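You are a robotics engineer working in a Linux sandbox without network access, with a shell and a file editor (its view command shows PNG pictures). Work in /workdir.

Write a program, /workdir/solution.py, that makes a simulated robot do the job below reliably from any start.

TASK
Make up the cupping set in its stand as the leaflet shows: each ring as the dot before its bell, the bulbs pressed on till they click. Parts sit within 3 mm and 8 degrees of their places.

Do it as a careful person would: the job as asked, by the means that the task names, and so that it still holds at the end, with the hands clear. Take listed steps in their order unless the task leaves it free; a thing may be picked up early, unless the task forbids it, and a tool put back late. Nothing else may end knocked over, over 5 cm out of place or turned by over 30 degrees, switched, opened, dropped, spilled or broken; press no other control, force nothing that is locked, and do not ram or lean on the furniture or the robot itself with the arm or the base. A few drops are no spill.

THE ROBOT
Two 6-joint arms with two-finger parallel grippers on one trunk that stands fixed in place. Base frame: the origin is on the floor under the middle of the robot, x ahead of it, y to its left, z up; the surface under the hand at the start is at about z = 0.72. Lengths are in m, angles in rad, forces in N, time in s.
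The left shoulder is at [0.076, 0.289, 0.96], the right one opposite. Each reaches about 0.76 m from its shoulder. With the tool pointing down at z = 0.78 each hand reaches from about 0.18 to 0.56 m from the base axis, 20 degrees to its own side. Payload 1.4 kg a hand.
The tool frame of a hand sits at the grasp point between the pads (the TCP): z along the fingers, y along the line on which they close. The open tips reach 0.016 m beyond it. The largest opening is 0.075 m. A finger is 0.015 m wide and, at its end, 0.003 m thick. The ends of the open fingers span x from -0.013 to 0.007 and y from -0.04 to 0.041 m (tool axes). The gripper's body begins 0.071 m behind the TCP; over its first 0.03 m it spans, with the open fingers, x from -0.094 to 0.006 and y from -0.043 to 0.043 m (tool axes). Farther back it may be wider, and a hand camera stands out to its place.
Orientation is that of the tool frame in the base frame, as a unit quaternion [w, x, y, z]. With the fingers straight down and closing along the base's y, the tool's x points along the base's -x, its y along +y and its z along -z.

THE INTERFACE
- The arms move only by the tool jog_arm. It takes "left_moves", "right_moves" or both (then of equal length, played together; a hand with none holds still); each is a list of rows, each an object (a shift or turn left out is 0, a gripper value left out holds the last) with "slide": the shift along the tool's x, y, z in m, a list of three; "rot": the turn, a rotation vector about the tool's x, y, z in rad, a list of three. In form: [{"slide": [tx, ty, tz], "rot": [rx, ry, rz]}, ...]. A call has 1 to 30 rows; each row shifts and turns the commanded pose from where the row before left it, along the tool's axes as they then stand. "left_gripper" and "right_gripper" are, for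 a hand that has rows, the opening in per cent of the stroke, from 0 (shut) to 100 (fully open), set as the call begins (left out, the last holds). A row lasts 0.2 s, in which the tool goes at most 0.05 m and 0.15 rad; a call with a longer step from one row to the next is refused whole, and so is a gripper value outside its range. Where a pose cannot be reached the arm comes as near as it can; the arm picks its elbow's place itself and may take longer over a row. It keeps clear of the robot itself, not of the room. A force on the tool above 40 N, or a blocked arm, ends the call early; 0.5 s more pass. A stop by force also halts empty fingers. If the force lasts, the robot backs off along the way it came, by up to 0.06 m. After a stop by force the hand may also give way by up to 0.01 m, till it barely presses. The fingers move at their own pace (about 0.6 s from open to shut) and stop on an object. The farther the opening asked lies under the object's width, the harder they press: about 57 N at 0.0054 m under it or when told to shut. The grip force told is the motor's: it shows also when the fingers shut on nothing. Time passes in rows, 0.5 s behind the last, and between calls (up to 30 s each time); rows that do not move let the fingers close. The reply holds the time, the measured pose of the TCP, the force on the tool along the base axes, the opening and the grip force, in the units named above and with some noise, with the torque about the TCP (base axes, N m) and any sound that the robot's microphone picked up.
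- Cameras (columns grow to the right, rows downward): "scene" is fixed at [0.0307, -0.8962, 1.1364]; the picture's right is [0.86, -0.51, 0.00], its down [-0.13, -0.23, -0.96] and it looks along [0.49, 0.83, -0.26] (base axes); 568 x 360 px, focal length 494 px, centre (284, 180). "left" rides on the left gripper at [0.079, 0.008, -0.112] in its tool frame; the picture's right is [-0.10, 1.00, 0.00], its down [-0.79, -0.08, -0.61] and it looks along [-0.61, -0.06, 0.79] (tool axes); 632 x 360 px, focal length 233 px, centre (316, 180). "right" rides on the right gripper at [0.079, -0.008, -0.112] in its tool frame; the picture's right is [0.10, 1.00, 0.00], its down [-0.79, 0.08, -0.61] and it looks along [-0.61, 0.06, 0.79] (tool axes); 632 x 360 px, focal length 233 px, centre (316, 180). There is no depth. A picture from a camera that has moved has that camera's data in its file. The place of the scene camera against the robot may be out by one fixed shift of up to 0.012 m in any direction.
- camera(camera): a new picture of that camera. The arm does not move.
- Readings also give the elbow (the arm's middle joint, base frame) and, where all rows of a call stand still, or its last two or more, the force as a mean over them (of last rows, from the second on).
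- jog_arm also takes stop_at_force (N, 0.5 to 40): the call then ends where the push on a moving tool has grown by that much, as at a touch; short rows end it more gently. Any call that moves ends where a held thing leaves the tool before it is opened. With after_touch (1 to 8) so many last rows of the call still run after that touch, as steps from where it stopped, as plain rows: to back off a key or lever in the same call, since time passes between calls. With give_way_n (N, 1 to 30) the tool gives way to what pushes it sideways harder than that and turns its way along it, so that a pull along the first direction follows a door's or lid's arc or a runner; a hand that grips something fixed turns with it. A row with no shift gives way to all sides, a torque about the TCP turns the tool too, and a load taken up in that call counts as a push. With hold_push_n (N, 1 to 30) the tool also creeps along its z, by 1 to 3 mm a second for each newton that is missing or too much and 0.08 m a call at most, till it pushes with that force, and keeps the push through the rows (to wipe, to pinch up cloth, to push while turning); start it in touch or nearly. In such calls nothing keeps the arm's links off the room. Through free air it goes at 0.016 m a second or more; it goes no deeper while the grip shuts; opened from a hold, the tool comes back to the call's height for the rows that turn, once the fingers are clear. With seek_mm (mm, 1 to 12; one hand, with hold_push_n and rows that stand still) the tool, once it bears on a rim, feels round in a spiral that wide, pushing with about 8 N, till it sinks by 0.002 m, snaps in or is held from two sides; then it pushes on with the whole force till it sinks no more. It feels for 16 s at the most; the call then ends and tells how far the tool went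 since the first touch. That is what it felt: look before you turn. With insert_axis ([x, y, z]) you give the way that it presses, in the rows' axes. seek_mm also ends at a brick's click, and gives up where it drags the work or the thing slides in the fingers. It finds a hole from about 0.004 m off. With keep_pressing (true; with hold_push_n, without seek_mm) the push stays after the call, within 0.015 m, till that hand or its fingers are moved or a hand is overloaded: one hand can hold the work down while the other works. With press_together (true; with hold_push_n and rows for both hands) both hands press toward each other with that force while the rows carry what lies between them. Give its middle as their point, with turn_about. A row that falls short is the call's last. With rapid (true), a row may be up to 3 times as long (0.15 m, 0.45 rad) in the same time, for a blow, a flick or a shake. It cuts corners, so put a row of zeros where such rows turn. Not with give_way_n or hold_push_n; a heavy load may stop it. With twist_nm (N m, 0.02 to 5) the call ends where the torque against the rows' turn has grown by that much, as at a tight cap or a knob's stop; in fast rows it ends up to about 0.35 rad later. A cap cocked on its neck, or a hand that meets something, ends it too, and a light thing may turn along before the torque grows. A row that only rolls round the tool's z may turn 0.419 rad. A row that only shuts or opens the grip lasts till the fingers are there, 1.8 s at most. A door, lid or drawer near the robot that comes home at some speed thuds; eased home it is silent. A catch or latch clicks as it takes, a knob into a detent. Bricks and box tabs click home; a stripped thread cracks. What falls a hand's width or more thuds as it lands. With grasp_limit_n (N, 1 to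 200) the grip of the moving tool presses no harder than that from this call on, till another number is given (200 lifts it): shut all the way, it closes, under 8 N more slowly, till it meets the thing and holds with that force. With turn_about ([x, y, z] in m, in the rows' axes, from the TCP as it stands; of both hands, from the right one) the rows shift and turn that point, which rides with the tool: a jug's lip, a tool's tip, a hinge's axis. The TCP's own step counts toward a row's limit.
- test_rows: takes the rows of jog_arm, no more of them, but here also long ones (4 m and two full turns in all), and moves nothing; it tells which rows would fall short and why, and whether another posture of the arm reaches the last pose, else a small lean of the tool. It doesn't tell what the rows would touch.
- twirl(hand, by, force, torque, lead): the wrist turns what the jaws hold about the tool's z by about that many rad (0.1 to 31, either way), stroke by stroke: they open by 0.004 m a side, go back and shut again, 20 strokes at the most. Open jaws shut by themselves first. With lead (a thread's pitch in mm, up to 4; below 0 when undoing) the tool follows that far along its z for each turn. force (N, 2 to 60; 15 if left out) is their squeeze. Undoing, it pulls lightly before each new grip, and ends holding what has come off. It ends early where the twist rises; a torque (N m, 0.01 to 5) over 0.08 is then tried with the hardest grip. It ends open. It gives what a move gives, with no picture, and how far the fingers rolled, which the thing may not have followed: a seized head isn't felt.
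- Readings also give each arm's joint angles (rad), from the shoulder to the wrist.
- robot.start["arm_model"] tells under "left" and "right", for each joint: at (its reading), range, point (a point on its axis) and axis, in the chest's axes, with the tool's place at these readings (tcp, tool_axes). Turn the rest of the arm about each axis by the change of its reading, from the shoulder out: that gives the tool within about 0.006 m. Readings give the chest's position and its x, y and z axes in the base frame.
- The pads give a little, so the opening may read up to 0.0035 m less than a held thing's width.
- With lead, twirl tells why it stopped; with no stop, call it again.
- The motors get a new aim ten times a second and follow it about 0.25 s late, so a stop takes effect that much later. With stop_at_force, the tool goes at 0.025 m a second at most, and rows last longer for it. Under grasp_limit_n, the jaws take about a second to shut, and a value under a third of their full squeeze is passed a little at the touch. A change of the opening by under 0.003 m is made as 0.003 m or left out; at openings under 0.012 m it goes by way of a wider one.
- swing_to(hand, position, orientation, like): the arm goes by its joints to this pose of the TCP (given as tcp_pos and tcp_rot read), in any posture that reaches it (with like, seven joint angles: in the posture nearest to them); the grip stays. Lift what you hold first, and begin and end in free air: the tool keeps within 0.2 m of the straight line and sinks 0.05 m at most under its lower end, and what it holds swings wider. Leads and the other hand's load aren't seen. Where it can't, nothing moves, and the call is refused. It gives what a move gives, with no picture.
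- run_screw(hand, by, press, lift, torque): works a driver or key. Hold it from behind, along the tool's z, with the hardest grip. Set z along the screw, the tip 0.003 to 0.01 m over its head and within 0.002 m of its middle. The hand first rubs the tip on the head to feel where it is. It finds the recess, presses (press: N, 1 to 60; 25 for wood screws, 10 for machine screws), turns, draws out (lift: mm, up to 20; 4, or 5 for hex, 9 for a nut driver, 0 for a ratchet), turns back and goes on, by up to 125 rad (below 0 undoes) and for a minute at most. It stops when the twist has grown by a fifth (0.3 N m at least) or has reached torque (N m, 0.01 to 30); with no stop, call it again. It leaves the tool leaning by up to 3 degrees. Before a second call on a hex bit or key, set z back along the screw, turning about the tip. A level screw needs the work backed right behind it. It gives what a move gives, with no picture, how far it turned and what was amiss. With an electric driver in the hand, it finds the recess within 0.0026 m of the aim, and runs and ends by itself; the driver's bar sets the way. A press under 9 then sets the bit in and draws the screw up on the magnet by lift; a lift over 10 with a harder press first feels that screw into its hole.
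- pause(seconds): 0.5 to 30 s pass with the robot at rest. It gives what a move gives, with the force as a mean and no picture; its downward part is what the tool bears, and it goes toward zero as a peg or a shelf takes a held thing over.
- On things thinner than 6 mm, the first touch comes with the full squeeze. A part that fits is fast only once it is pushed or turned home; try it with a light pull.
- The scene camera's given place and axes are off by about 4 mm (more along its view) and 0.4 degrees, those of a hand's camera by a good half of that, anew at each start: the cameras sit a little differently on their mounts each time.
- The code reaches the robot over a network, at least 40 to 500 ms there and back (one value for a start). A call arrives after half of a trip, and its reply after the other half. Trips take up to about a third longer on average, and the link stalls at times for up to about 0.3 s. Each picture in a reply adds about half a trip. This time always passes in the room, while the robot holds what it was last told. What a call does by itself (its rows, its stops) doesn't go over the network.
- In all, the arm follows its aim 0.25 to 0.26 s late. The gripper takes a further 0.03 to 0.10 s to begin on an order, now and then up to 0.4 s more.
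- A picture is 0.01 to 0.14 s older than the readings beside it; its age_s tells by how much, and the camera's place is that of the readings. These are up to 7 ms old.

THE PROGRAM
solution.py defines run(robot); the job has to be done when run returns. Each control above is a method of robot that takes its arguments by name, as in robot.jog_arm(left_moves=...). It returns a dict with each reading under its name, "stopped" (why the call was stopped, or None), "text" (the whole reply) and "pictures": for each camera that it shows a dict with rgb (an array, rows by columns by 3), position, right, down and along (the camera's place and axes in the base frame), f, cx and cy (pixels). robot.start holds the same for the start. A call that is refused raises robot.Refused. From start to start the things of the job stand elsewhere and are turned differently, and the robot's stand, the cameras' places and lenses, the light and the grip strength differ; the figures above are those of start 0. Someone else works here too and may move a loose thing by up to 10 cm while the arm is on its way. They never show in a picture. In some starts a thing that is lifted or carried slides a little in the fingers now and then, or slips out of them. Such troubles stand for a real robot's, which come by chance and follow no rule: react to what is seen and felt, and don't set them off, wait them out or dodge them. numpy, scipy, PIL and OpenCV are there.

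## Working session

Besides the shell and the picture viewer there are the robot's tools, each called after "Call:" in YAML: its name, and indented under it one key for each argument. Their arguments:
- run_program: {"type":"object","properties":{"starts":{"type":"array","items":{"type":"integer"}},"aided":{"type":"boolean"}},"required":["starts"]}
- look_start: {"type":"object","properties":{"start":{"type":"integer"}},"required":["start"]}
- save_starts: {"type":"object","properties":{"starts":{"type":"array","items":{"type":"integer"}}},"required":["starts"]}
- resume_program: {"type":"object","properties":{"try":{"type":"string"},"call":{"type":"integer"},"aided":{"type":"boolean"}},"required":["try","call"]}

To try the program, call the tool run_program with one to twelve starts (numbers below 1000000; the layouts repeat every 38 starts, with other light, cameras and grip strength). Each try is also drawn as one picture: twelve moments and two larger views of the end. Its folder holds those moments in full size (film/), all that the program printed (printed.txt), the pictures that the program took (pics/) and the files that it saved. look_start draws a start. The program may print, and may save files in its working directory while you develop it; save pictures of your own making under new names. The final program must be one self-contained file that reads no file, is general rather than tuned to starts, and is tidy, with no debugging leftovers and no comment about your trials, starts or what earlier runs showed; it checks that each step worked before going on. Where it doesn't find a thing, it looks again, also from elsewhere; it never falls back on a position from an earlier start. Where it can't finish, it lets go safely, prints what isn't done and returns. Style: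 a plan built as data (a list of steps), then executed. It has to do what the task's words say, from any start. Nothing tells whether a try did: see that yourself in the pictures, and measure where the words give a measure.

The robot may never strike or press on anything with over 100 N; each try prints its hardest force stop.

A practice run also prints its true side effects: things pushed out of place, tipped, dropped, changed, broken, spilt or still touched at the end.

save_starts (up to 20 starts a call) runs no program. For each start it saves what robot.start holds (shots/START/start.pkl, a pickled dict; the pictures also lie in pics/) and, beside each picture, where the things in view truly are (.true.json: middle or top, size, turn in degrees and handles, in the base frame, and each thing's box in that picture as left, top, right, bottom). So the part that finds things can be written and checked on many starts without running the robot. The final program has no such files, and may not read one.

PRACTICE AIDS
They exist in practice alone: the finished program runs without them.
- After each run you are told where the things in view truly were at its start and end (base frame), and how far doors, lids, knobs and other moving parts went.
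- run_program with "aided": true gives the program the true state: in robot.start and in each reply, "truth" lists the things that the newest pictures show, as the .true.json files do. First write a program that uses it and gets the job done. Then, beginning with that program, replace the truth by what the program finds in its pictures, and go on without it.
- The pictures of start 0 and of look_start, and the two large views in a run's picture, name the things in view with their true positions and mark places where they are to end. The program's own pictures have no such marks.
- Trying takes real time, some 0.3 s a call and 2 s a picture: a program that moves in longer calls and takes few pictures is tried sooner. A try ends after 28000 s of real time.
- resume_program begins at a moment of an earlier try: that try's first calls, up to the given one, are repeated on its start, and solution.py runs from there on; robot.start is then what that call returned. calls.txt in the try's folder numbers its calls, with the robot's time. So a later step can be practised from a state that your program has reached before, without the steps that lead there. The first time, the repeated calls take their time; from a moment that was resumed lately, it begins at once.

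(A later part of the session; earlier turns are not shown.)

View /workdir/tmp/a.png

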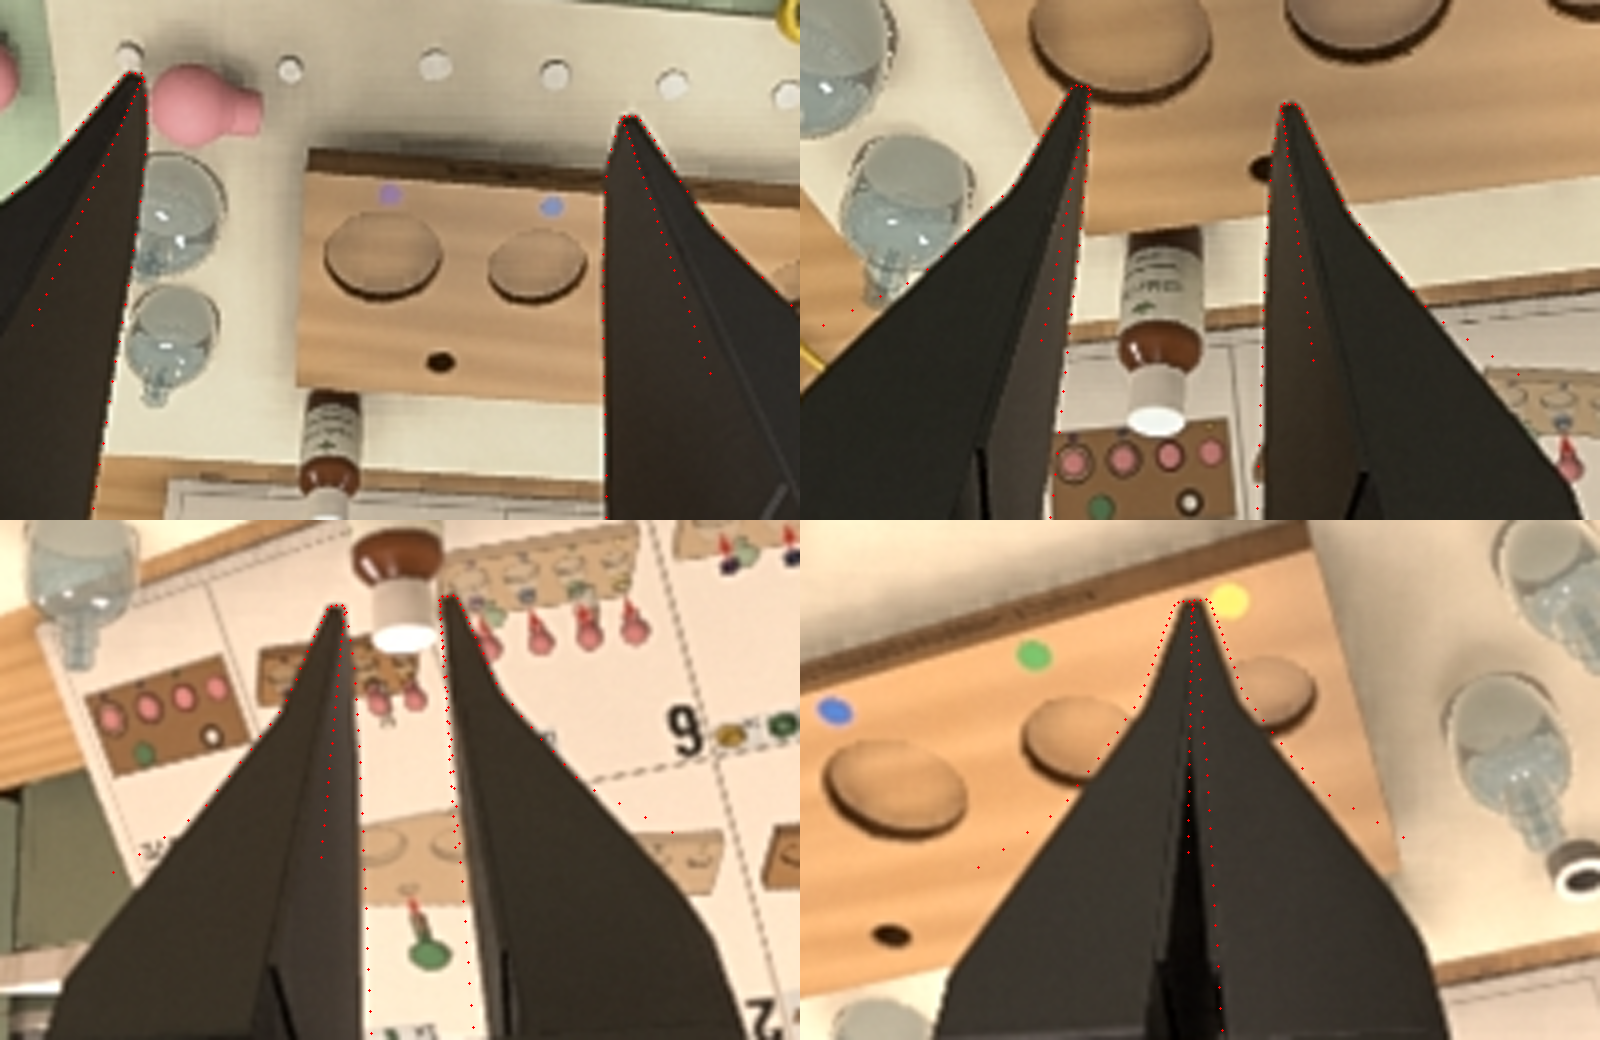

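```bash
cd /workdir; ls; cat build.py; wc -l src/*
```

```text
__pycache__
ba.py
build.py
dev.py
exp.py
fing.py
kin.py
kin0.py
lay.py
main.py
mont.py
pics
runs
shots
solution.py
src
start0
t1.py
t2.py
t3.py
t4.py
t5.py
t6.py
t7.py
t8.py
t9.py
tmp
trk0.py
up.py
import glob,sys
open('/workdir/main.py','w').write(''.join(open(f).read() for f in sorted(glob.glob('/workdir/src/*.py'))).rstrip('\n')+'\n')
  140 src/a_geom.py
  180 src/b_pic.py
   11 src/d_hand.py
  184 src/e_arm.py
  515 total
```

```bash
cd /workdir; cat src/a_geom.py src/b_pic.py
```

```text
import itertools
from dataclasses import dataclass, field

import cv2
import numpy as np
from scipy.spatial.transform import Rotation

# ---------------------------------------------------------------- poses

UP = np.array([0.0, 0.0, 1.0])
DOWN = np.diag([-1.0, 1.0, -1.0])  # tool axes with the fingers straight down
DEG = np.pi / 180


def turn(axis, angle):
    """Rotation matrices about axis 0, 1 or 2, for one angle or an array of them."""
    c, s = np.cos(angle), np.sin(angle)
    i, j = (axis + 1) % 3, (axis + 2) % 3
    R = np.zeros(np.shape(angle) + (3, 3))
    R[..., axis, axis] = 1
    R[..., i, i] = R[..., j, j] = c
    R[..., j, i], R[..., i, j] = s, -s
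    return R


def pose(R=np.eye(3), p=(0, 0, 0)):
    T = np.zeros(np.broadcast_shapes(np.shape(R)[:-2], np.shape(p)[:-1]) + (4, 4))
    T[..., :3, :3], T[..., :3, 3], T[..., 3, 3] = R, p, 1
    return T


def shifted(T, shift):
    return pose(T[..., :3, :3], T[..., :3, 3] + shift)


def inv(T):
    return np.linalg.inv(T)


def from_twist(v):
    return pose(Rotation.from_rotvec(v[3:]).as_matrix(), v[:3])


def to_twist(T):
    return np.r_[T[:3, 3], Rotation.from_matrix(T[:3, :3]).as_rotvec()]


def carry(T, points):
    return points @ np.swapaxes(T[..., :3, :3], -1, -2) + T[..., None, :3, 3]


def norm(v):
    return np.linalg.norm(v, axis=-1)


def unit(v):
    return v / (norm(v)[..., None] + 1e-12)


def angle_between(a, b):
    return np.arccos(np.clip(np.sum(unit(a) * unit(b), -1), -1, 1))


def bend(a, b):
    """The least rotation that takes direction a to direction b."""
    return Rotation.from_rotvec(unit(np.cross(a, b)) * angle_between(a, b)).as_matrix()


def tool_pose(p, heading, tilt):
    """Fingers leaning from straight down towards `heading` by `tilt`, closing on a level line."""
    return pose(turn(2, heading) @ turn(1, -tilt) @ DOWN, p)


def between(A, B, share):
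    v = to_twist(inv(A) @ B)
    return A @ from_twist(v * share)


# ---------------------------------------------------------------- the arm's chain
# Angles are counted from the posture with a square elbow and the fingers down. The chain starts
# on the first joint's axis at the height of the shoulder.

JOINT_AXES = (2, 1, 1, 1, 0, 2)
LINKS = np.array([(0, 0, 0), (.02, 0, 0), (0, 0, .264), (.245, 0, .06), (0, 0, -.0739), (0, 0, 0)])
FLANGE = pose(DOWN, (-.044, 0, -.1664))
LOW = np.array([-2.5, -1.535, -1.535, -3.106, -1.53, -2.059])
HIGH = np.array([2.5, 2.059, 1.483, -.035, 1.53, 2.059])
MASSES = ((1.3, (0, 0, .13)), (1.0, (.12, 0, .05)), (.45, (0, 0, -.04)), (.4, (0, 0, 0)), (.7, (0, 0, -.06)))


def chain(q):
    """The frames of the six joints and of the tool."""
    frames, T = [], np.eye(4)
    for j, axis in enumerate(JOINT_AXES):
        T = T @ pose(turn(axis, q[..., j]), LINKS[j])
        frames.append(T)
    return frames + [T @ FLANGE]


def forward(q):
    return chain(q)[-1]


def jacobian(q):
    """The tool's shift and turn per joint angle, in the chain's base axes."""
    frames = chain(q)
    axes = np.array([F[:3, a] for F, a in zip(frames, JOINT_AXES)])
    levers = frames[-1][:3, 3] - np.array([F[:3, 3] for F in frames[:6]])
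    return np.hstack([np.cross(axes, levers), axes]).T


def backward(T):
    """Joint angles with the elbow up for tool poses; NaN where out of reach."""
    R = T[..., :3, :3]
    wrist = T[..., :3, 3] - .044 * R[..., 0] - .1664 * R[..., 2]
    swing = np.arctan2(wrist[..., 1], wrist[..., 0])
    Q = turn(2, -swing) @ R @ DOWN
    pitch = np.arctan2(Q[..., 0, 2], Q[..., 2, 2])
    x = norm(wrist[..., :2]) + .0739 * np.sin(pitch) - .02
    z = wrist[..., 2] + .0739 * np.cos(pitch)
    upper, fore = .264, np.hypot(.245, .06)
    c = (x * x + z * z - upper ** 2 - fore ** 2) / (2 * upper * fore)
    elbow = np.where(abs(c) < 1, np.arccos(np.clip(c, -1, 1)), np.nan)
    shoulder = np.arctan2(x, z) - np.arctan2(fore * np.sin(elbow), upper + fore * c)
    elbow = elbow - np.arctan2(.245, .06)
    return np.stack([swing, shoulder, elbow, pitch - shoulder - elbow,
                     -np.arcsin(np.clip(Q[..., 1, 2], -1, 1)), np.arctan2(Q[..., 1, 0], Q[..., 1, 1])], -1)


def weight_torques(q):
    frames = chain(q)
    torques = np.zeros(q.shape)
    for k, (mass, centre) in enumerate(MASSES, 1):
        at = frames[k][..., :3, :3] @ np.array(centre, float) + frames[k][..., :3, 3]
        for j in range(1, k + 1):
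            moment = np.cross(at - frames[j][..., :3, 3], -9.81 * mass * UP)
            torques[..., j] += np.sum(moment * frames[j][..., :3, JOINT_AXES[j]], -1)
    return torques


# ---------------------------------------------------------------- the stand and its board
# The world frame has its origin on the floor under the middle of the stand, x towards its back row.

TABLE_Z, BOARD_Z, STAND_Z = .720, .728, .752
STAND = (-.068, .068, -.135, .135)
BOARD = (-.150, .160, -.250, .250)
SEAT_X, DOT_X, DOT_RADIUS, SEAT_DEPTH = -.022, -.059, .005, .007
SEAT_Y = (.108, .047, -.021, -.096)
BELL_RADII = (.015, .019, .023, .027)
BOTTLE_HOLE, MUSHROOM_HOLE = (.044, .070, .0168), (.044, -.060, .0068)


def inside(box, p, margin=0.0):
    return ((p[..., 0] > box[0] - margin) & (p[..., 0] < box[1] + margin)
            & (p[..., 1] > box[2] - margin) & (p[..., 1] < box[3] + margin))


def ground(p):
    return np.where(inside(STAND, p), STAND_Z, np.where(inside(BOARD, p), BOARD_Z, TABLE_Z))


def circle(count):
    t = (np.arange(count) + .5) * 2 * np.pi / count
    return np.c_[np.cos(t), np.sin(t), 0 * t]


def landmark_edges():
    """Points on the edges of the stand and the board, with their outward direction and kind."""
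    points, outward, kinds = [], [], []

    def add(p, out, kind):
        points.append(p)
        outward.append(np.broadcast_to(out, p.shape))
        kinds.extend([kind] * len(p))

    for (x0, x1, y0, y1), z, kind, step in ((STAND, STAND_Z, "stand", .006), (BOARD, BOARD_Z, "board", .008)):
        corners = np.array([(x0, y0, z), (x1, y0, z), (x1, y1, z), (x0, y1, z)])
        for a, b in zip(corners, np.roll(corners, -1, 0)):
            share = np.linspace(0, 1, int(norm(b - a) / step))[1:-1, None]
            add(a + share * (b - a), np.cross(unit(b - a), UP), kind)
    for y, radius in zip(SEAT_Y, BELL_RADII):
        add((SEAT_X, y, STAND_Z) + (radius + .0003) * circle(30), circle(30), "hole")
        add((DOT_X, y, STAND_Z) + DOT_RADIUS * circle(12), circle(12), "dot")
    for x, y, radius in (BOTTLE_HOLE, MUSHROOM_HOLE):
        add((x, y, STAND_Z) + radius * circle(24), circle(24), "hole")
    return np.vstack(points), np.vstack(outward), np.array(kinds)


EDGE_POINTS, EDGE_OUTWARD, EDGE_KINDS = landmark_edges()


# ---------------------------------------------------------------- pictures

class View:
    """A picture of a hand's camera, with the camera's pose and the pixels that the hand hides."""

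    def __init__(self, picture, camera):
        self.rgb = cv2.GaussianBlur(picture["rgb"].astype(np.float32), (0, 0), .6)
        self.f, self.centre = picture["f"], np.array([picture["cx"], picture["cy"]])
        self.size = np.array(self.rgb.shape[1::-1])
        self.camera = camera
        self.hidden = np.zeros(self.rgb.shape[:2], np.uint8)

    def project(self, points, camera=None):
        camera = self.camera if camera is None else camera
        c = (points - camera[:3, 3]) @ camera[:3, :3]
        return c[..., :2] / np.maximum(c[..., 2:], 1e-3) * self.f + self.centre

    def sample(self, image, pixels):
        flat = np.clip(pixels.reshape(-1, 2) - .5, -10, 5000).astype(np.float32)
        padded = np.resize(flat, (len(flat) // 1000 + 1, 1000, 2))
        values = cv2.remap(image, padded, None, cv2.INTER_LINEAR, borderMode=cv2.BORDER_REPLICATE)
        return values.reshape(-1, *image.shape[2:])[:len(flat)].reshape(pixels.shape[:-1] + image.shape[2:])

    def open_at(self, pixels, hidden=None):
        within = np.all((pixels > 3) & (pixels < self.size - 3), -1)
        index = np.clip(pixels, 0, self.size - 1).astype(int)
        return within & ((self.hidden if hidden is None else hidden)[index[..., 1], index[..., 0]] == 0)

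    def paint(self, mask, points, margin):
        """Marks the convex outline of the points, grown by `margin` pixels."""
        ahead = (points - self.camera[:3, 3]) @ self.camera[:3, 2] > .01
        if ahead.sum() > 2:
            hull = cv2.convexHull(np.clip(self.project(points[ahead]), -3000, 3000).astype(np.int32))
            cv2.fillConvexPoly(mask, hull, 1)
            cv2.polylines(mask, [hull], True, 1, 2 * margin + 1)

    def behind_stand(self, points):
        ray = self.camera[:3, 3] - points
        share = (STAND_Z - points[..., 2:]) / ray[..., 2:]
        blocked = inside(STAND, points + share * ray, .001) | inside(STAND, points + share / 2 * ray)
        return blocked & (share[..., 0] > 0)

    def profiles(self, image, pixels, normals, reach):
        """Values across edges, from inside to outside, in steps of half a pixel."""
        steps = np.arange(-reach - 1, reach + 1.01, .5)
        across = pixels[:, None] + steps[:, None] * normals[:, None]
        along = (normals[:, ::-1] * (1, -1))[:, None]
        return sum(self.sample(image, across + k * along) for k in (-1, 0, 1)) / 3


def strongest(response, reach, least):
    """Where each row of edge responses peaks, in pixels from its middle, and whether it does."""
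    steps = np.linspace(-reach, reach, response.shape[1])
    best = np.clip(np.argmax(response * np.exp(-.3 * (steps / reach) ** 2), 1), 1, len(steps) - 2)
    a, b, c = (response[np.arange(len(best)), best + k] for k in (-1, 0, 1))
    return steps[best] + .25 * (a - c) / np.minimum(a - 2 * b + c, -1e-6), (b >= a) & (b >= c) & (b > least)


def robust_fit(misses, start, information, scale, rounds=3):
    """Gauss-Newton fit of small changes to edge misses in pixels, with a prior at zero.

    Returns the changes, the misses left and the information that the edges alone give."""
    x = np.array(start, float)
    for _ in range(rounds):
        r = misses(x)
        J = np.array([misses(x + 1e-5 * e) - r for e in np.eye(len(x))]).T / 1e-5
        weights = 1 / (1 + (r / scale) ** 2) ** 2 / max(scale, .7) ** 2
        H = J.T @ (J * weights[:, None])
        x = x - np.linalg.solve(H + information, J.T @ (weights * r) + information @ x)
    return x, misses(x), H


def track_stand(view, guess, spread, reaches, hidden=None):
    """Fits the camera's pose to the edges of the stand and the board.

    `spread` is the covariance of `guess`. Returns the pose, the information on it, the number of
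    edge points that fit and the number in sight."""
    x, H, fitting, in_sight = np.zeros(6), np.zeros((6, 6)), 0, 0
    facing = np.sum(unit(guess[:3, 3] - EDGE_POINTS) * EDGE_OUTWARD, 1)
    usable = ~((EDGE_KINDS == "hole") & (facing > -.15))
    view.camera = guess
    usable &= ~(view.behind_stand(EDGE_POINTS) & (EDGE_KINDS == "board"))
    for reach in reaches:
        camera = guess @ from_twist(x)
        pixels = view.project(EDGE_POINTS, camera)
        chosen = np.flatnonzero(usable & view.open_at(pixels, hidden))
        if len(chosen) < 12:
            return guess, np.zeros((6, 6)), 0, len(chosen)
        points, out, pixels = EDGE_POINTS[chosen], EDGE_OUTWARD[chosen], pixels[chosen]
        normals = unit(view.project(points + 1e-4 * np.cross(UP, out), camera) - pixels)[:, ::-1] * (1, -1)
        normals *= np.sign(np.sum((view.project(points + 1e-4 * out, camera) - pixels) * normals, 1))[:, None]
        values = view.profiles(view.rgb, pixels, normals, reach)
        step = (values[:, 4:] - values[:, :-4]) / (values.mean(1, keepdims=True) + 15)
        light, kind = step.mean(2), EDGE_KINDS[chosen, None]
        response = np.select([kind == "dot", kind == "hole", (kind == "board") | (facing[chosen, None] > .1)],
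                             [1.5 * norm(step - light[..., None]), light, -light], step[..., 2])
        offsets, found = strongest(response, reach, .06)
        points, normals, seen = points[found], normals[found], (pixels + offsets[:, None] * normals)[found]
        x, left, H = robust_fit(lambda v: np.sum((view.project(points, guess @ from_twist(v)) - seen) * normals, 1),
                                x, np.linalg.inv(spread), reach / 3)
        fitting, in_sight = int(np.sum(abs(left) < .8)), len(chosen)
    return guess @ from_twist(x), H, fitting, in_sight


def stand_candidates(view):
    """Where the stand may be, in the frame of the view's camera pose: wood with a pale rim all round."""
    warmth = np.log((view.rgb[..., 0] + 10) / (view.rgb[..., 2] + 10))
    cell, found = .004, []
    grid = np.stack(np.meshgrid(np.arange(-.35, .35, cell), np.arange(-.55, .55, cell), [0], indexing="ij"), -1)
    for yaw in np.arange(-30, 31, 5) * DEG:
        points = grid[:, :, 0] @ turn(2, yaw).T + (.53, 0, STAND_Z - .006)
        pixels = view.project(points)
        seen = view.open_at(pixels).astype(np.float32)
        values = view.sample(warmth, pixels) * seen

        def mean(x, y, depth, width):
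            size, shift = (int(width / cell), int(depth / cell)), (-int(x / cell), -int(y / cell))
            share = np.roll(cv2.blur(seen, size), shift, (0, 1))
            return np.where(share > .25, np.roll(cv2.blur(values, size), shift, (0, 1)) / (share + 1e-6), np.nan)

        wood = np.stack([mean(x, y, .06, .09) for x in (-.034, .034) for y in (-.088, 0, .088)])
        rim = np.stack([mean(-.1, 0, .03, .26), mean(.1, 0, .03, .26), mean(0, -.16, .13, .03), mean(0, .16, .13, .03)])
        contrast = np.nan_to_num(wood[:, None] - rim[None], nan=0)
        score = np.minimum(contrast, .7).mean((0, 1)) + .3 * contrast.min((0, 1))
        best = np.unravel_index(np.argmax(score), score.shape)
        found.append((score[best], pose(turn(2, yaw), points[best] * (1, 1, 0))))
    return [T for _, T in sorted(found, key=lambda f: -f[0])[:3]]
```

```bash
cd /workdir; cat src/d_hand.py src/e_arm.py; cat solution.py; cat dev.py; cat fing.py
```

```text
FULL_OPENING = .075


def hand_outline(width):
    pieces = [np.array(list(itertools.product((-.094, .006), (-.05, .05), (-.06, -.10))))]
    for s in (-1, 1):
        P = np.array([(.007, 0, .017), (-.007, 0, .017), (.007, .004, .017), (-.007, .004, .017), (.012, 0, -.065), (.012, .035, -.065), (-.085, 0, -.065), (-.085, .02, -.065)])
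        pieces.append((P + (0, width / 2, 0)) * (1, s, 1))
    return pieces


# ---------------------------------------------------------------- an arm and where it truly is

SIDES = {"left": 1, "right": -1}
MOUNTS = {"left": from_twist((.07941, .00773, -.11245, -.4967, -.54725, 1.60191)),
          "right": from_twist((.07934, -.00782, -.11152, -.53367, -.48385, 1.41544))}

# The faults of an arm: shift and turn of its base, joint offsets, shift and turn of the camera on
# the hand, sag per torque and play of each joint. Their usual values and their spreads:
FAULT_USUAL = np.r_[np.zeros(18), 0, .0005, .0012, .008, .02, 0, .0018, 0, 0, 0, .0007, .0004]
FAULT_SPREAD = np.r_[.05, .05, .008, .015, .02, .08, 1e-4, .015, .02, .06, .04, .06, [.003] * 3, [.004] * 3,
                     1e-5, .0004, .0007, .0015, .006, 1e-5, .0006, .0003, .0003, .0003, .0006, .0006]
UNMODELLED = np.diag(np.repeat([.0004, .001], 3) ** 2)
PLAY_WIDTH = .002


class Arm:
    """Moves one arm, and learns from pictures of the stand how its readings differ from the truth."""

    def __init__(self, robot, side):
        self.robot, self.side = robot, side
        self.home = pose(p=(.06, .3 * SIDES[side], .96))
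        self.base = None  # the chain's base in the world frame, once the stand has been found
        self.faults, self.doubt = FAULT_USUAL.copy(), np.diag(FAULT_SPREAD ** 2)
        self.sightings = []
        self.last_fix = None
        self.hand_eye = MOUNTS[side]  # the camera in the frame of the fingers
        self.play, self.q = np.zeros(6), None
        self.read(robot.start)
        self.command = forward(self.q)
        self.opening = self.width

    def read(self, reply):
        s = SIDES[self.side]
        q = np.array(reply[self.side + "_joint angles"])[[0, 1, 3, 4, 5, 6]]
        q = (q - np.array([0, 0, 1, 1, 1, 0]) * np.pi / 2) * (-s, 1, 1, 1, s, s)
        self.note(q, pose(forward(q)[:3, :3], reply[self.side + "_tcp_pos"] - self.home[:3, 3]))
        self.width = reply[self.side + "_width"]
        self.force = np.array(reply[self.side + "_contact_force"])

    def note(self, q, reading):
        """Takes the joint angles near `q` that give this reading of the tool's pose."""
        for _ in range(2):
            T, J = forward(q), jacobian(q)
            miss = np.r_[reading[:3, 3] - T[:3, 3], to_twist(reading @ inv(T))[3:]]
            q = q + np.linalg.solve(J.T @ J + 1e-5 * np.eye(6), J.T @ miss)
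        if self.q is not None:
            self.play = np.clip(self.play + (q - self.q) / PLAY_WIDTH, -1, 1)
        self.q = q

    # -- the model

    def camera_by_model(self, faults, q, play, torques):
        true_q = q + faults[6:12] + faults[18:24] * torques - faults[24:] * play
        return self.base @ from_twist(faults[:6]) @ forward(true_q) @ from_twist(faults[12:18]) @ MOUNTS[self.side]

    def fix(self, q):
        """What the last picture showed beyond the model; it fades with the distance from there."""
        if self.last_fix is None:
            return np.eye(4)
        return from_twist(self.last_fix[1] * np.exp(-norm(q - self.last_fix[0]) / .3))

    def camera(self):
        return self.camera_by_model(self.faults, self.q, self.play, weight_torques(self.q)) @ self.fix(self.q)

    def tool(self):
        return self.camera() @ inv(self.hand_eye)

    def tool_at(self, q):
        return self.camera_by_model(self.faults, q, 0, weight_torques(q)) @ inv(self.hand_eye)

    def joints_for(self, tools):
        """The joint readings at which the fingers truly have these poses; NaN where out of reach."""
        flange = self.hand_eye @ inv(from_twist(self.faults[12:18]) @ MOUNTS[self.side])
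        true_q = backward(inv(self.base @ from_twist(self.faults[:6])) @ tools @ flange)
        return true_q - self.faults[6:12] - self.faults[18:24] * weight_torques(true_q)

    def slack(self, q):
        """How far the joints stay from their ends and the elbow from being stretched."""
        both = np.stack([q, q + self.faults[6:12]])
        room = np.minimum(both - LOW, HIGH - both).min((0, -1))
        return np.nan_to_num(np.minimum(room, (both[..., 2].min(0) + 1.2) / 2), nan=-1)

    def misfits(self, faults, sightings):
        q, play, torques, seen = (np.array([s[k] for s in sightings]) for k in range(4))
        T = inv(seen) @ self.camera_by_model(faults, q, play, torques)
        return np.hstack([T[:, :3, 3], Rotation.from_matrix(T[:, :3, :3]).as_rotvec()])

    def slopes(self, sightings):
        now = self.misfits(self.faults, sightings)
        changed = [self.misfits(self.faults + 1e-6 * e, sightings) for e in np.eye(len(self.faults))]
        return now, np.moveaxis(np.array(changed) - now, 0, -1) / 1e-6

    def learn(self):
        for _ in range(2):
            misfit, J = self.slopes(self.sightings)
            W = np.array([s[4] for s in self.sightings])
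            W = W / (1 + np.einsum("ni,nij,nj->n", misfit, W, misfit) / 30)[:, None, None] if _ else W
            H = np.einsum("nia,nij,njb->ab", J, W, J) + np.diag(FAULT_SPREAD ** -2)
            pull = np.einsum("nia,nij,nj->a", J, W, misfit) + (self.faults - FAULT_USUAL) / FAULT_SPREAD ** 2
            self.doubt = inv(H)
            self.faults = self.faults - self.doubt @ pull

    def picture(self):
        picture = self.robot.camera(camera=self.side)["pictures"][self.side]
        axes = Rotation.from_matrix(np.array([picture[k] for k in ("right", "down", "along")]).T).as_matrix()
        given = pose(axes, picture["position"])
        self.note(self.q, inv(self.home) @ given @ inv(MOUNTS[self.side]))
        view = View(picture, self.hand_eye)
        for piece in hand_outline(self.width):
            view.paint(view.hidden, piece, 4)
        view.camera = given if self.base is None else self.camera()
        return view

    def find_stand(self):
        view = self.picture()
        given, spread = view.camera, np.diag(np.repeat([.03, .06], 3) ** 2)
        fits = [track_stand(view, inv(T) @ given, spread, (14, 10, 7, 4, 2, 2)) for T in stand_candidates(view)]
        camera, _, fitting, in_sight = max(fits, key=lambda f: f[2])
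        if fitting < max(150, .55 * in_sight):
            return None
        seen = camera @ inv(given)
        level = turn(2, np.arctan2(seen[1, 0], seen[0, 0]))
        self.base = pose(level, (camera[:3, 3] - level @ given[:3, 3]) * (1, 1, 0)) @ self.home
        self.take_sighting(view, camera, spread, (3, 2), None)
        return view

    def locate(self, view, hidden=None):
        """Corrects the view's pose, and the arm's model, by the edges of the stand in it."""
        state = (self.q, self.play, weight_torques(self.q))
        guess = self.camera_by_model(self.faults, *state)
        J = self.slopes([state + (guess,)])[1][0]
        spread = J @ self.doubt @ J.T + UNMODELLED
        blur = 3 * view.f * (np.sqrt(np.trace(spread[:3, :3])) / .25 + np.sqrt(np.trace(spread[3:, 3:]))) / 2
        reaches = [r for r in (14, 10, 7, 5) if r < blur] + [3, 2]
        self.take_sighting(view, guess, spread, reaches, hidden)

    def take_sighting(self, view, guess, spread, reaches, hidden):
        camera, H, fitting, in_sight = track_stand(view, guess, spread, reaches, hidden)
        self.last_fix = None
        view.fitted = fitting > max(25, .5 * in_sight)
        if view.fitted:
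            camera, H, _, _ = track_stand(view, camera, 400 * spread, (2,), hidden)
            weight = inv(inv(H + 1e-6 * inv(spread)) + UNMODELLED)
            self.sightings = self.sightings[:10] + self.sightings[10:][-50:]
            self.sightings.append((self.q, self.play, weight_torques(self.q), camera, weight))
            self.learn()
            self.last_fix = self.q, UNMODELLED @ weight @ to_twist(inv(self.camera()) @ camera)
        view.camera = self.camera()

    # -- moves

    def jog(self, commands, step=.045, opening=None, rest=0, **options):
        """Leads the commanded pose through these poses. Returns why it was stopped, or None."""
        rows = []
        for goal in commands:
            v = to_twist(inv(self.command) @ goal)
            count = int(max(norm(v[:3]) / step, norm(v[3:]) / min(.14, 4 * step))) + 1
            path = [self.command @ from_twist(v * k / count) for k in range(count + 1)]
            moves = [to_twist(inv(a) @ b) for a, b in zip(path, path[1:])]
            rows += [{"slide": m[:3].tolist(), "rot": m[3:].tolist()} for m in moves]
            self.command = goal
        rows += [{"slide": [0, 0, 0]}] * rest
        if opening is not None:
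            self.opening = opening
            options[self.side + "_gripper"] = float(np.clip(opening / FULL_OPENING, 0, 1) * 100)
        for first in range(0, len(rows), 30):
            reply = self.robot.jog_arm(**{self.side + "_moves": rows[first:first + 30]}, **options)
            self.read(reply)
            self.reply = reply
            if reply["stopped"]:
                self.command = forward(self.q)
                return reply["stopped"]
        return None

    def follow(self, tools, **options):
        """Moves the fingers through these true poses."""
        return self.jog(forward(self.joints_for(np.array(tools))), **options)

    def correct(self, goal, gain=1.0, **options):
        """Changes the command by what the fingers still miss of this true pose."""
        miss = to_twist(inv(self.tool()) @ goal)
        return self.jog([self.command @ from_twist(miss * gain)], **options)


import sys; sys.path.insert(0,'/workdir')
from main import *
from dev import *
def run(robot):
    R=Logged(robot)
    try: go(R)
    finally: R.save()
def go(R):
    A={h:Arm(R,h) for h in SIDES}
    S=[t for t in R.start['truth'] if t['name']=='cupping stand'][0]['centre'];S=np.array(S)*[1,1,0]
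    def look(a,tag=''):
        v=a.picture();g=v.camera;a.locate(v);d=to_twist(inv(g)@v.camera)
        R.extra.append(dict(i=len(R.log)-1,h=a.side,C=v.camera,w=a.width,tag=tag,tools={h:b.tool() for h,b in A.items() if b.base is not None},widths={h:b.width for h,b in A.items()},S=S))
        print(a.side,tag,v.fitted,d[:3]*1000,d[3:]*1000)
    for h,a in A.items():
        a.jog([shifted(a.command,(0,0,.98-.96-a.command[2,3])),tool_pose((.22,.1*SIDES[h],.02),0,.1)])
    for h,a in A.items():
        s=SIDES[h]
        a.jog([tool_pose((.38-.06,-.2*s,.01),-.2*s,.4)],rest=1,opening=0);print(a.find_stand() is not None,a.base[:3,3]+S)
        for p,hd,t,o in [((-.16,.1*s,.93),-.1*s,-.2,.075),((-.1,.2*s,.90),-.8*s,.2,.05),((-.1,.05*s,.88),.3*s,.2,.03),((-.02,.08*s,.87),-.4*s,.5,.015),((-.12,.25*s,.88),-.5*s,.1,.075),((-.13,.1*s,.86),-.2*s,-.1,0)]:
            a.follow([tool_pose(p,hd,t)],rest=1,opening=o);a.jog([],rest=1);look(a,'cal')
        print(a.faults*1000)
        a.follow([tool_pose((-.25,.4*s-S[1],.95),0,0)],opening=.075)
    # the left hand seen from the side by the right camera
    L,Rr=A['left'],A['right']
    L.follow([tool_pose((-.16,.10,.88),0,0)],rest=1);look(L,'cal')
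    for o in (.075,0):
      L.jog([],rest=2,opening=o)
      for p,hd,t in [((-.15,-.06,.93),1.5,.7),((-.22,-.06,.93),1.3,.8),((-.10,-.06,.90),1.57,.6)]:
        q=Rr.joints_for(tool_pose(p,hd,t));print('slack',Rr.slack(q))
        if Rr.slack(q)>0: Rr.follow([tool_pose(p,hd,t)],rest=1);look(Rr,'side')
    Rr.follow([tool_pose((-.22,-.25,.93),0,.2)]);L.follow([tool_pose((-.25,.4-S[1],.95),0,0)],opening=.075)
    # press on the stand
    a=Rr;T=tool_pose((.02,-.10,.80),.3,.45);a.follow([shifted(T,(0,0,.07))],opening=0);a.follow([T],rest=1);look(a,'press')
    for k in range(20):
        T=shifted(T,(0,0,-.006));a.follow([T],rest=2);tr=a.tool()
        print('press',(T[:3,3]-[.02,-.1,.752])*1000,(tr[:3,3]-[.02,-.1,.752])*1000,a.force,(backward(a.command)-a.q)*1000,a.reply['stopped'])
        if k%4==3: look(a,'press')
        if a.reply['stopped'] or a.force[2]>30: break
    a.follow([tool_pose((.0,-.10,.88),.3,.45)])
import pickle,time,numpy as np
np.set_printoptions(precision=2,suppress=True,linewidth=170)
class Logged:
    """records every call"""
    def __init__(s,r): s._r=r;s.start=r.start;s.Refused=r.Refused;s.log=[('start',{},r.start)];s.extra=[]
    def __getattr__(s,n):
        f=getattr(s._r,n)
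        def g(**k):
            r=f(**k);s.log.append((n,k,r));return r
        return g
    def save(s): pickle.dump((s.log,s.extra),open('log.pkl','wb'))
from main import *
import pickle,kin
from scipy.optimize import least_squares
np.set_printoptions(precision=2,suppress=True,linewidth=170)
sets={}
for s in range(40):
    st=pickle.load(open(f'shots/{s}/start.pkl','rb'))
    for h in SIDES: sets[(s,h)]=[(st['pictures'][h],.075)]
for run,s in [('007_start0',0),('007_start6',6)]:
    log,ex=pickle.load(open(f'runs/{run}/log.pkl','rb'))
    for e in ex:
        if e['tag']=='cal': sets[(s,e['h'])].append((log[e['i']][2]['pictures'][e['h']],e['w']))
for d in pickle.load(open('tmp/trk2.pkl','rb')):
    k=(int(d['run'][9:]),d['h'])
    if not d['tag'] and len(sets[k])<(12 if k[0]==0 else 8): sets[k].append((dict(rgb=d['im'],f=233.3,cx=316,cy=180),d['r'][d['h']+'_width']))
Z=np.array([16,8,0,-10,-20,-30,-40])/1e3
g0=np.r_[7.5,7.5,16,[3,4.5,6.5,10,16,22,27],[-3,-10,-17,-25,-33,-43,-57]]/1e3
def edges(g,w):
    z=Z.copy();z[0]=g[2];xf=np.linspace(g[0],g[1],7)
    outer=np.c_[xf,g[3:10],z];back=np.c_[g[10:17],0*z,z];front=np.c_[xf,0*z,z]
    P=[];T=[];K=[]
    for s in(-1,1):
        for k,poly,n in((0,outer,4),(1,back,4),(2,front,4),(3,np.array([front[0],outer[0]]),3),(1,np.array([front[0],back[0]]),4)):
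            p=(poly+(0,w/2,0))*(1,s,1)
            for a,b in zip(p,p[1:]):
                t=(np.arange(n)+.5)/n;P.append(a+t[:,None]*(b-a));T.append(np.tile(unit(b-a),(n,1)));K+=[(k,s)]*n
    return np.vstack(P),np.vstack(T),np.array(K)
def observe(v,w,C,g,reach):
    P,T,K=edges(g,w);u=v.project(P,C);n=unit(v.project(P+1e-4*T,C)-u)[:,::-1]*(1,-1)
    out=np.zeros_like(P);out[:,1]=np.where(K[:,0]==0,1,-1)*K[:,1];out[K[:,0]==3]=(0,0,1)
    n*=np.sign(((v.project(P+1e-4*out,C)-u)*n).sum(1))[:,None]
    see=K[:,1]*C[1,3]<w/2
    ok=np.where(K[:,0]==1,see&(w>.02),np.where(K[:,0]==2,~see&(w>.02),True))
    val=v.profiles(v.rgb.max(2),u,n,reach);st=(val[:,4:]-val[:,:-4])/(val[:,:-4]+40)*(val[:,:-4]<130)
    j,f=strongest(st,reach,.3)
    # refine without the dark bias
    m=u+j[:,None]*n;val=v.profiles(v.rgb.max(2),m,n,2);j2,f2=strongest(val[:,4:]-val[:,:-4],2,25)
    i=np.flatnonzero(ok&f&f2);return i,(m+j2[:,None]*n)[i],n[i]
X={k:np.zeros(6) for k in sets};g=g0.copy();V={k:[(View(p,np.eye(4)),w) for p,w in sets[k]] for k in sets}
info=np.diag(np.repeat([.0023,.004],3)**-2.)
for reach in (10,7,4,3,2,2):
    H=np.diag(np.r_[[.001]*3,[.004]*7,[.003]*7]**-2.);b=H@(g-g0);keep={};rs=[]
    for k in sets:
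        C=lambda x:from_twist(x)@MOUNTS[k[1]];O=[observe(v,w,C(X[k]),g,reach) for v,w in V[k]]
        f=lambda x,g:np.concatenate([((v.project(edges(g,w)[0][i],C(x))-m)*n).sum(1) for (v,w),(i,m,n) in zip(V[k],O)])
        X[k],r,_=robust_fit(lambda x:f(x,g),X[k],info,reach/3,2);w=1/(1+(r/(reach/3))**2);rs.append(r)
        Jx=np.array([f(X[k]+1e-5*e,g)-r for e in np.eye(6)]).T/1e-5*w[:,None];Jg=np.array([f(X[k],g+1e-5*e)-r for e in np.eye(17)]).T/1e-5*w[:,None]
        Hx=Jx.T@Jx+info;A=np.linalg.solve(Hx,np.c_[Jx.T@Jg,Jx.T@(r*w)+info@X[k]]);H+=Jg.T@Jg-Jg.T@Jx@A[:,:-1];b+=Jg.T@(r*w)-Jg.T@Jx@A[:,-1];keep[k]=A
    d=-np.linalg.solve(H,b);g+=d
    for k in sets: X[k]-=keep[k][:,:-1]@d+keep[k][:,-1]
    print(reach,g*1000,np.median(abs(np.concatenate(rs))).round(2))
for h in SIDES: A=np.array([X[k] for k in X if k[1]==h])*1000;print(h,A.mean(0),A.std(0),abs(A).max(0))
for k in X:
    if k[0] in(0,6,8): print(k,X[k]*1000)
out=[]
for k,j in [((0,'right'),0),((0,'right'),3),((6,'left'),4),((6,'left'),6)]:
    v,w=V[k][j];o=cv2.resize(sets[k][j][0]['rgb'][130:260,215:415,::-1],None,fx=4,fy=4,interpolation=cv2.INTER_CUBIC)
    for p in (v.project(edges(g,w)[0],from_twist(X[k])@MOUNTS[k[1]])-(215,130))*4: cv2.circle(o,(int(p[0]),int(p[1])),1,(0,0,255),-1)
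    out.append(o)
cv2.imwrite('tmp/a.png',np.vstack([np.hstack(out[:2]),np.hstack(out[2:])]))
```

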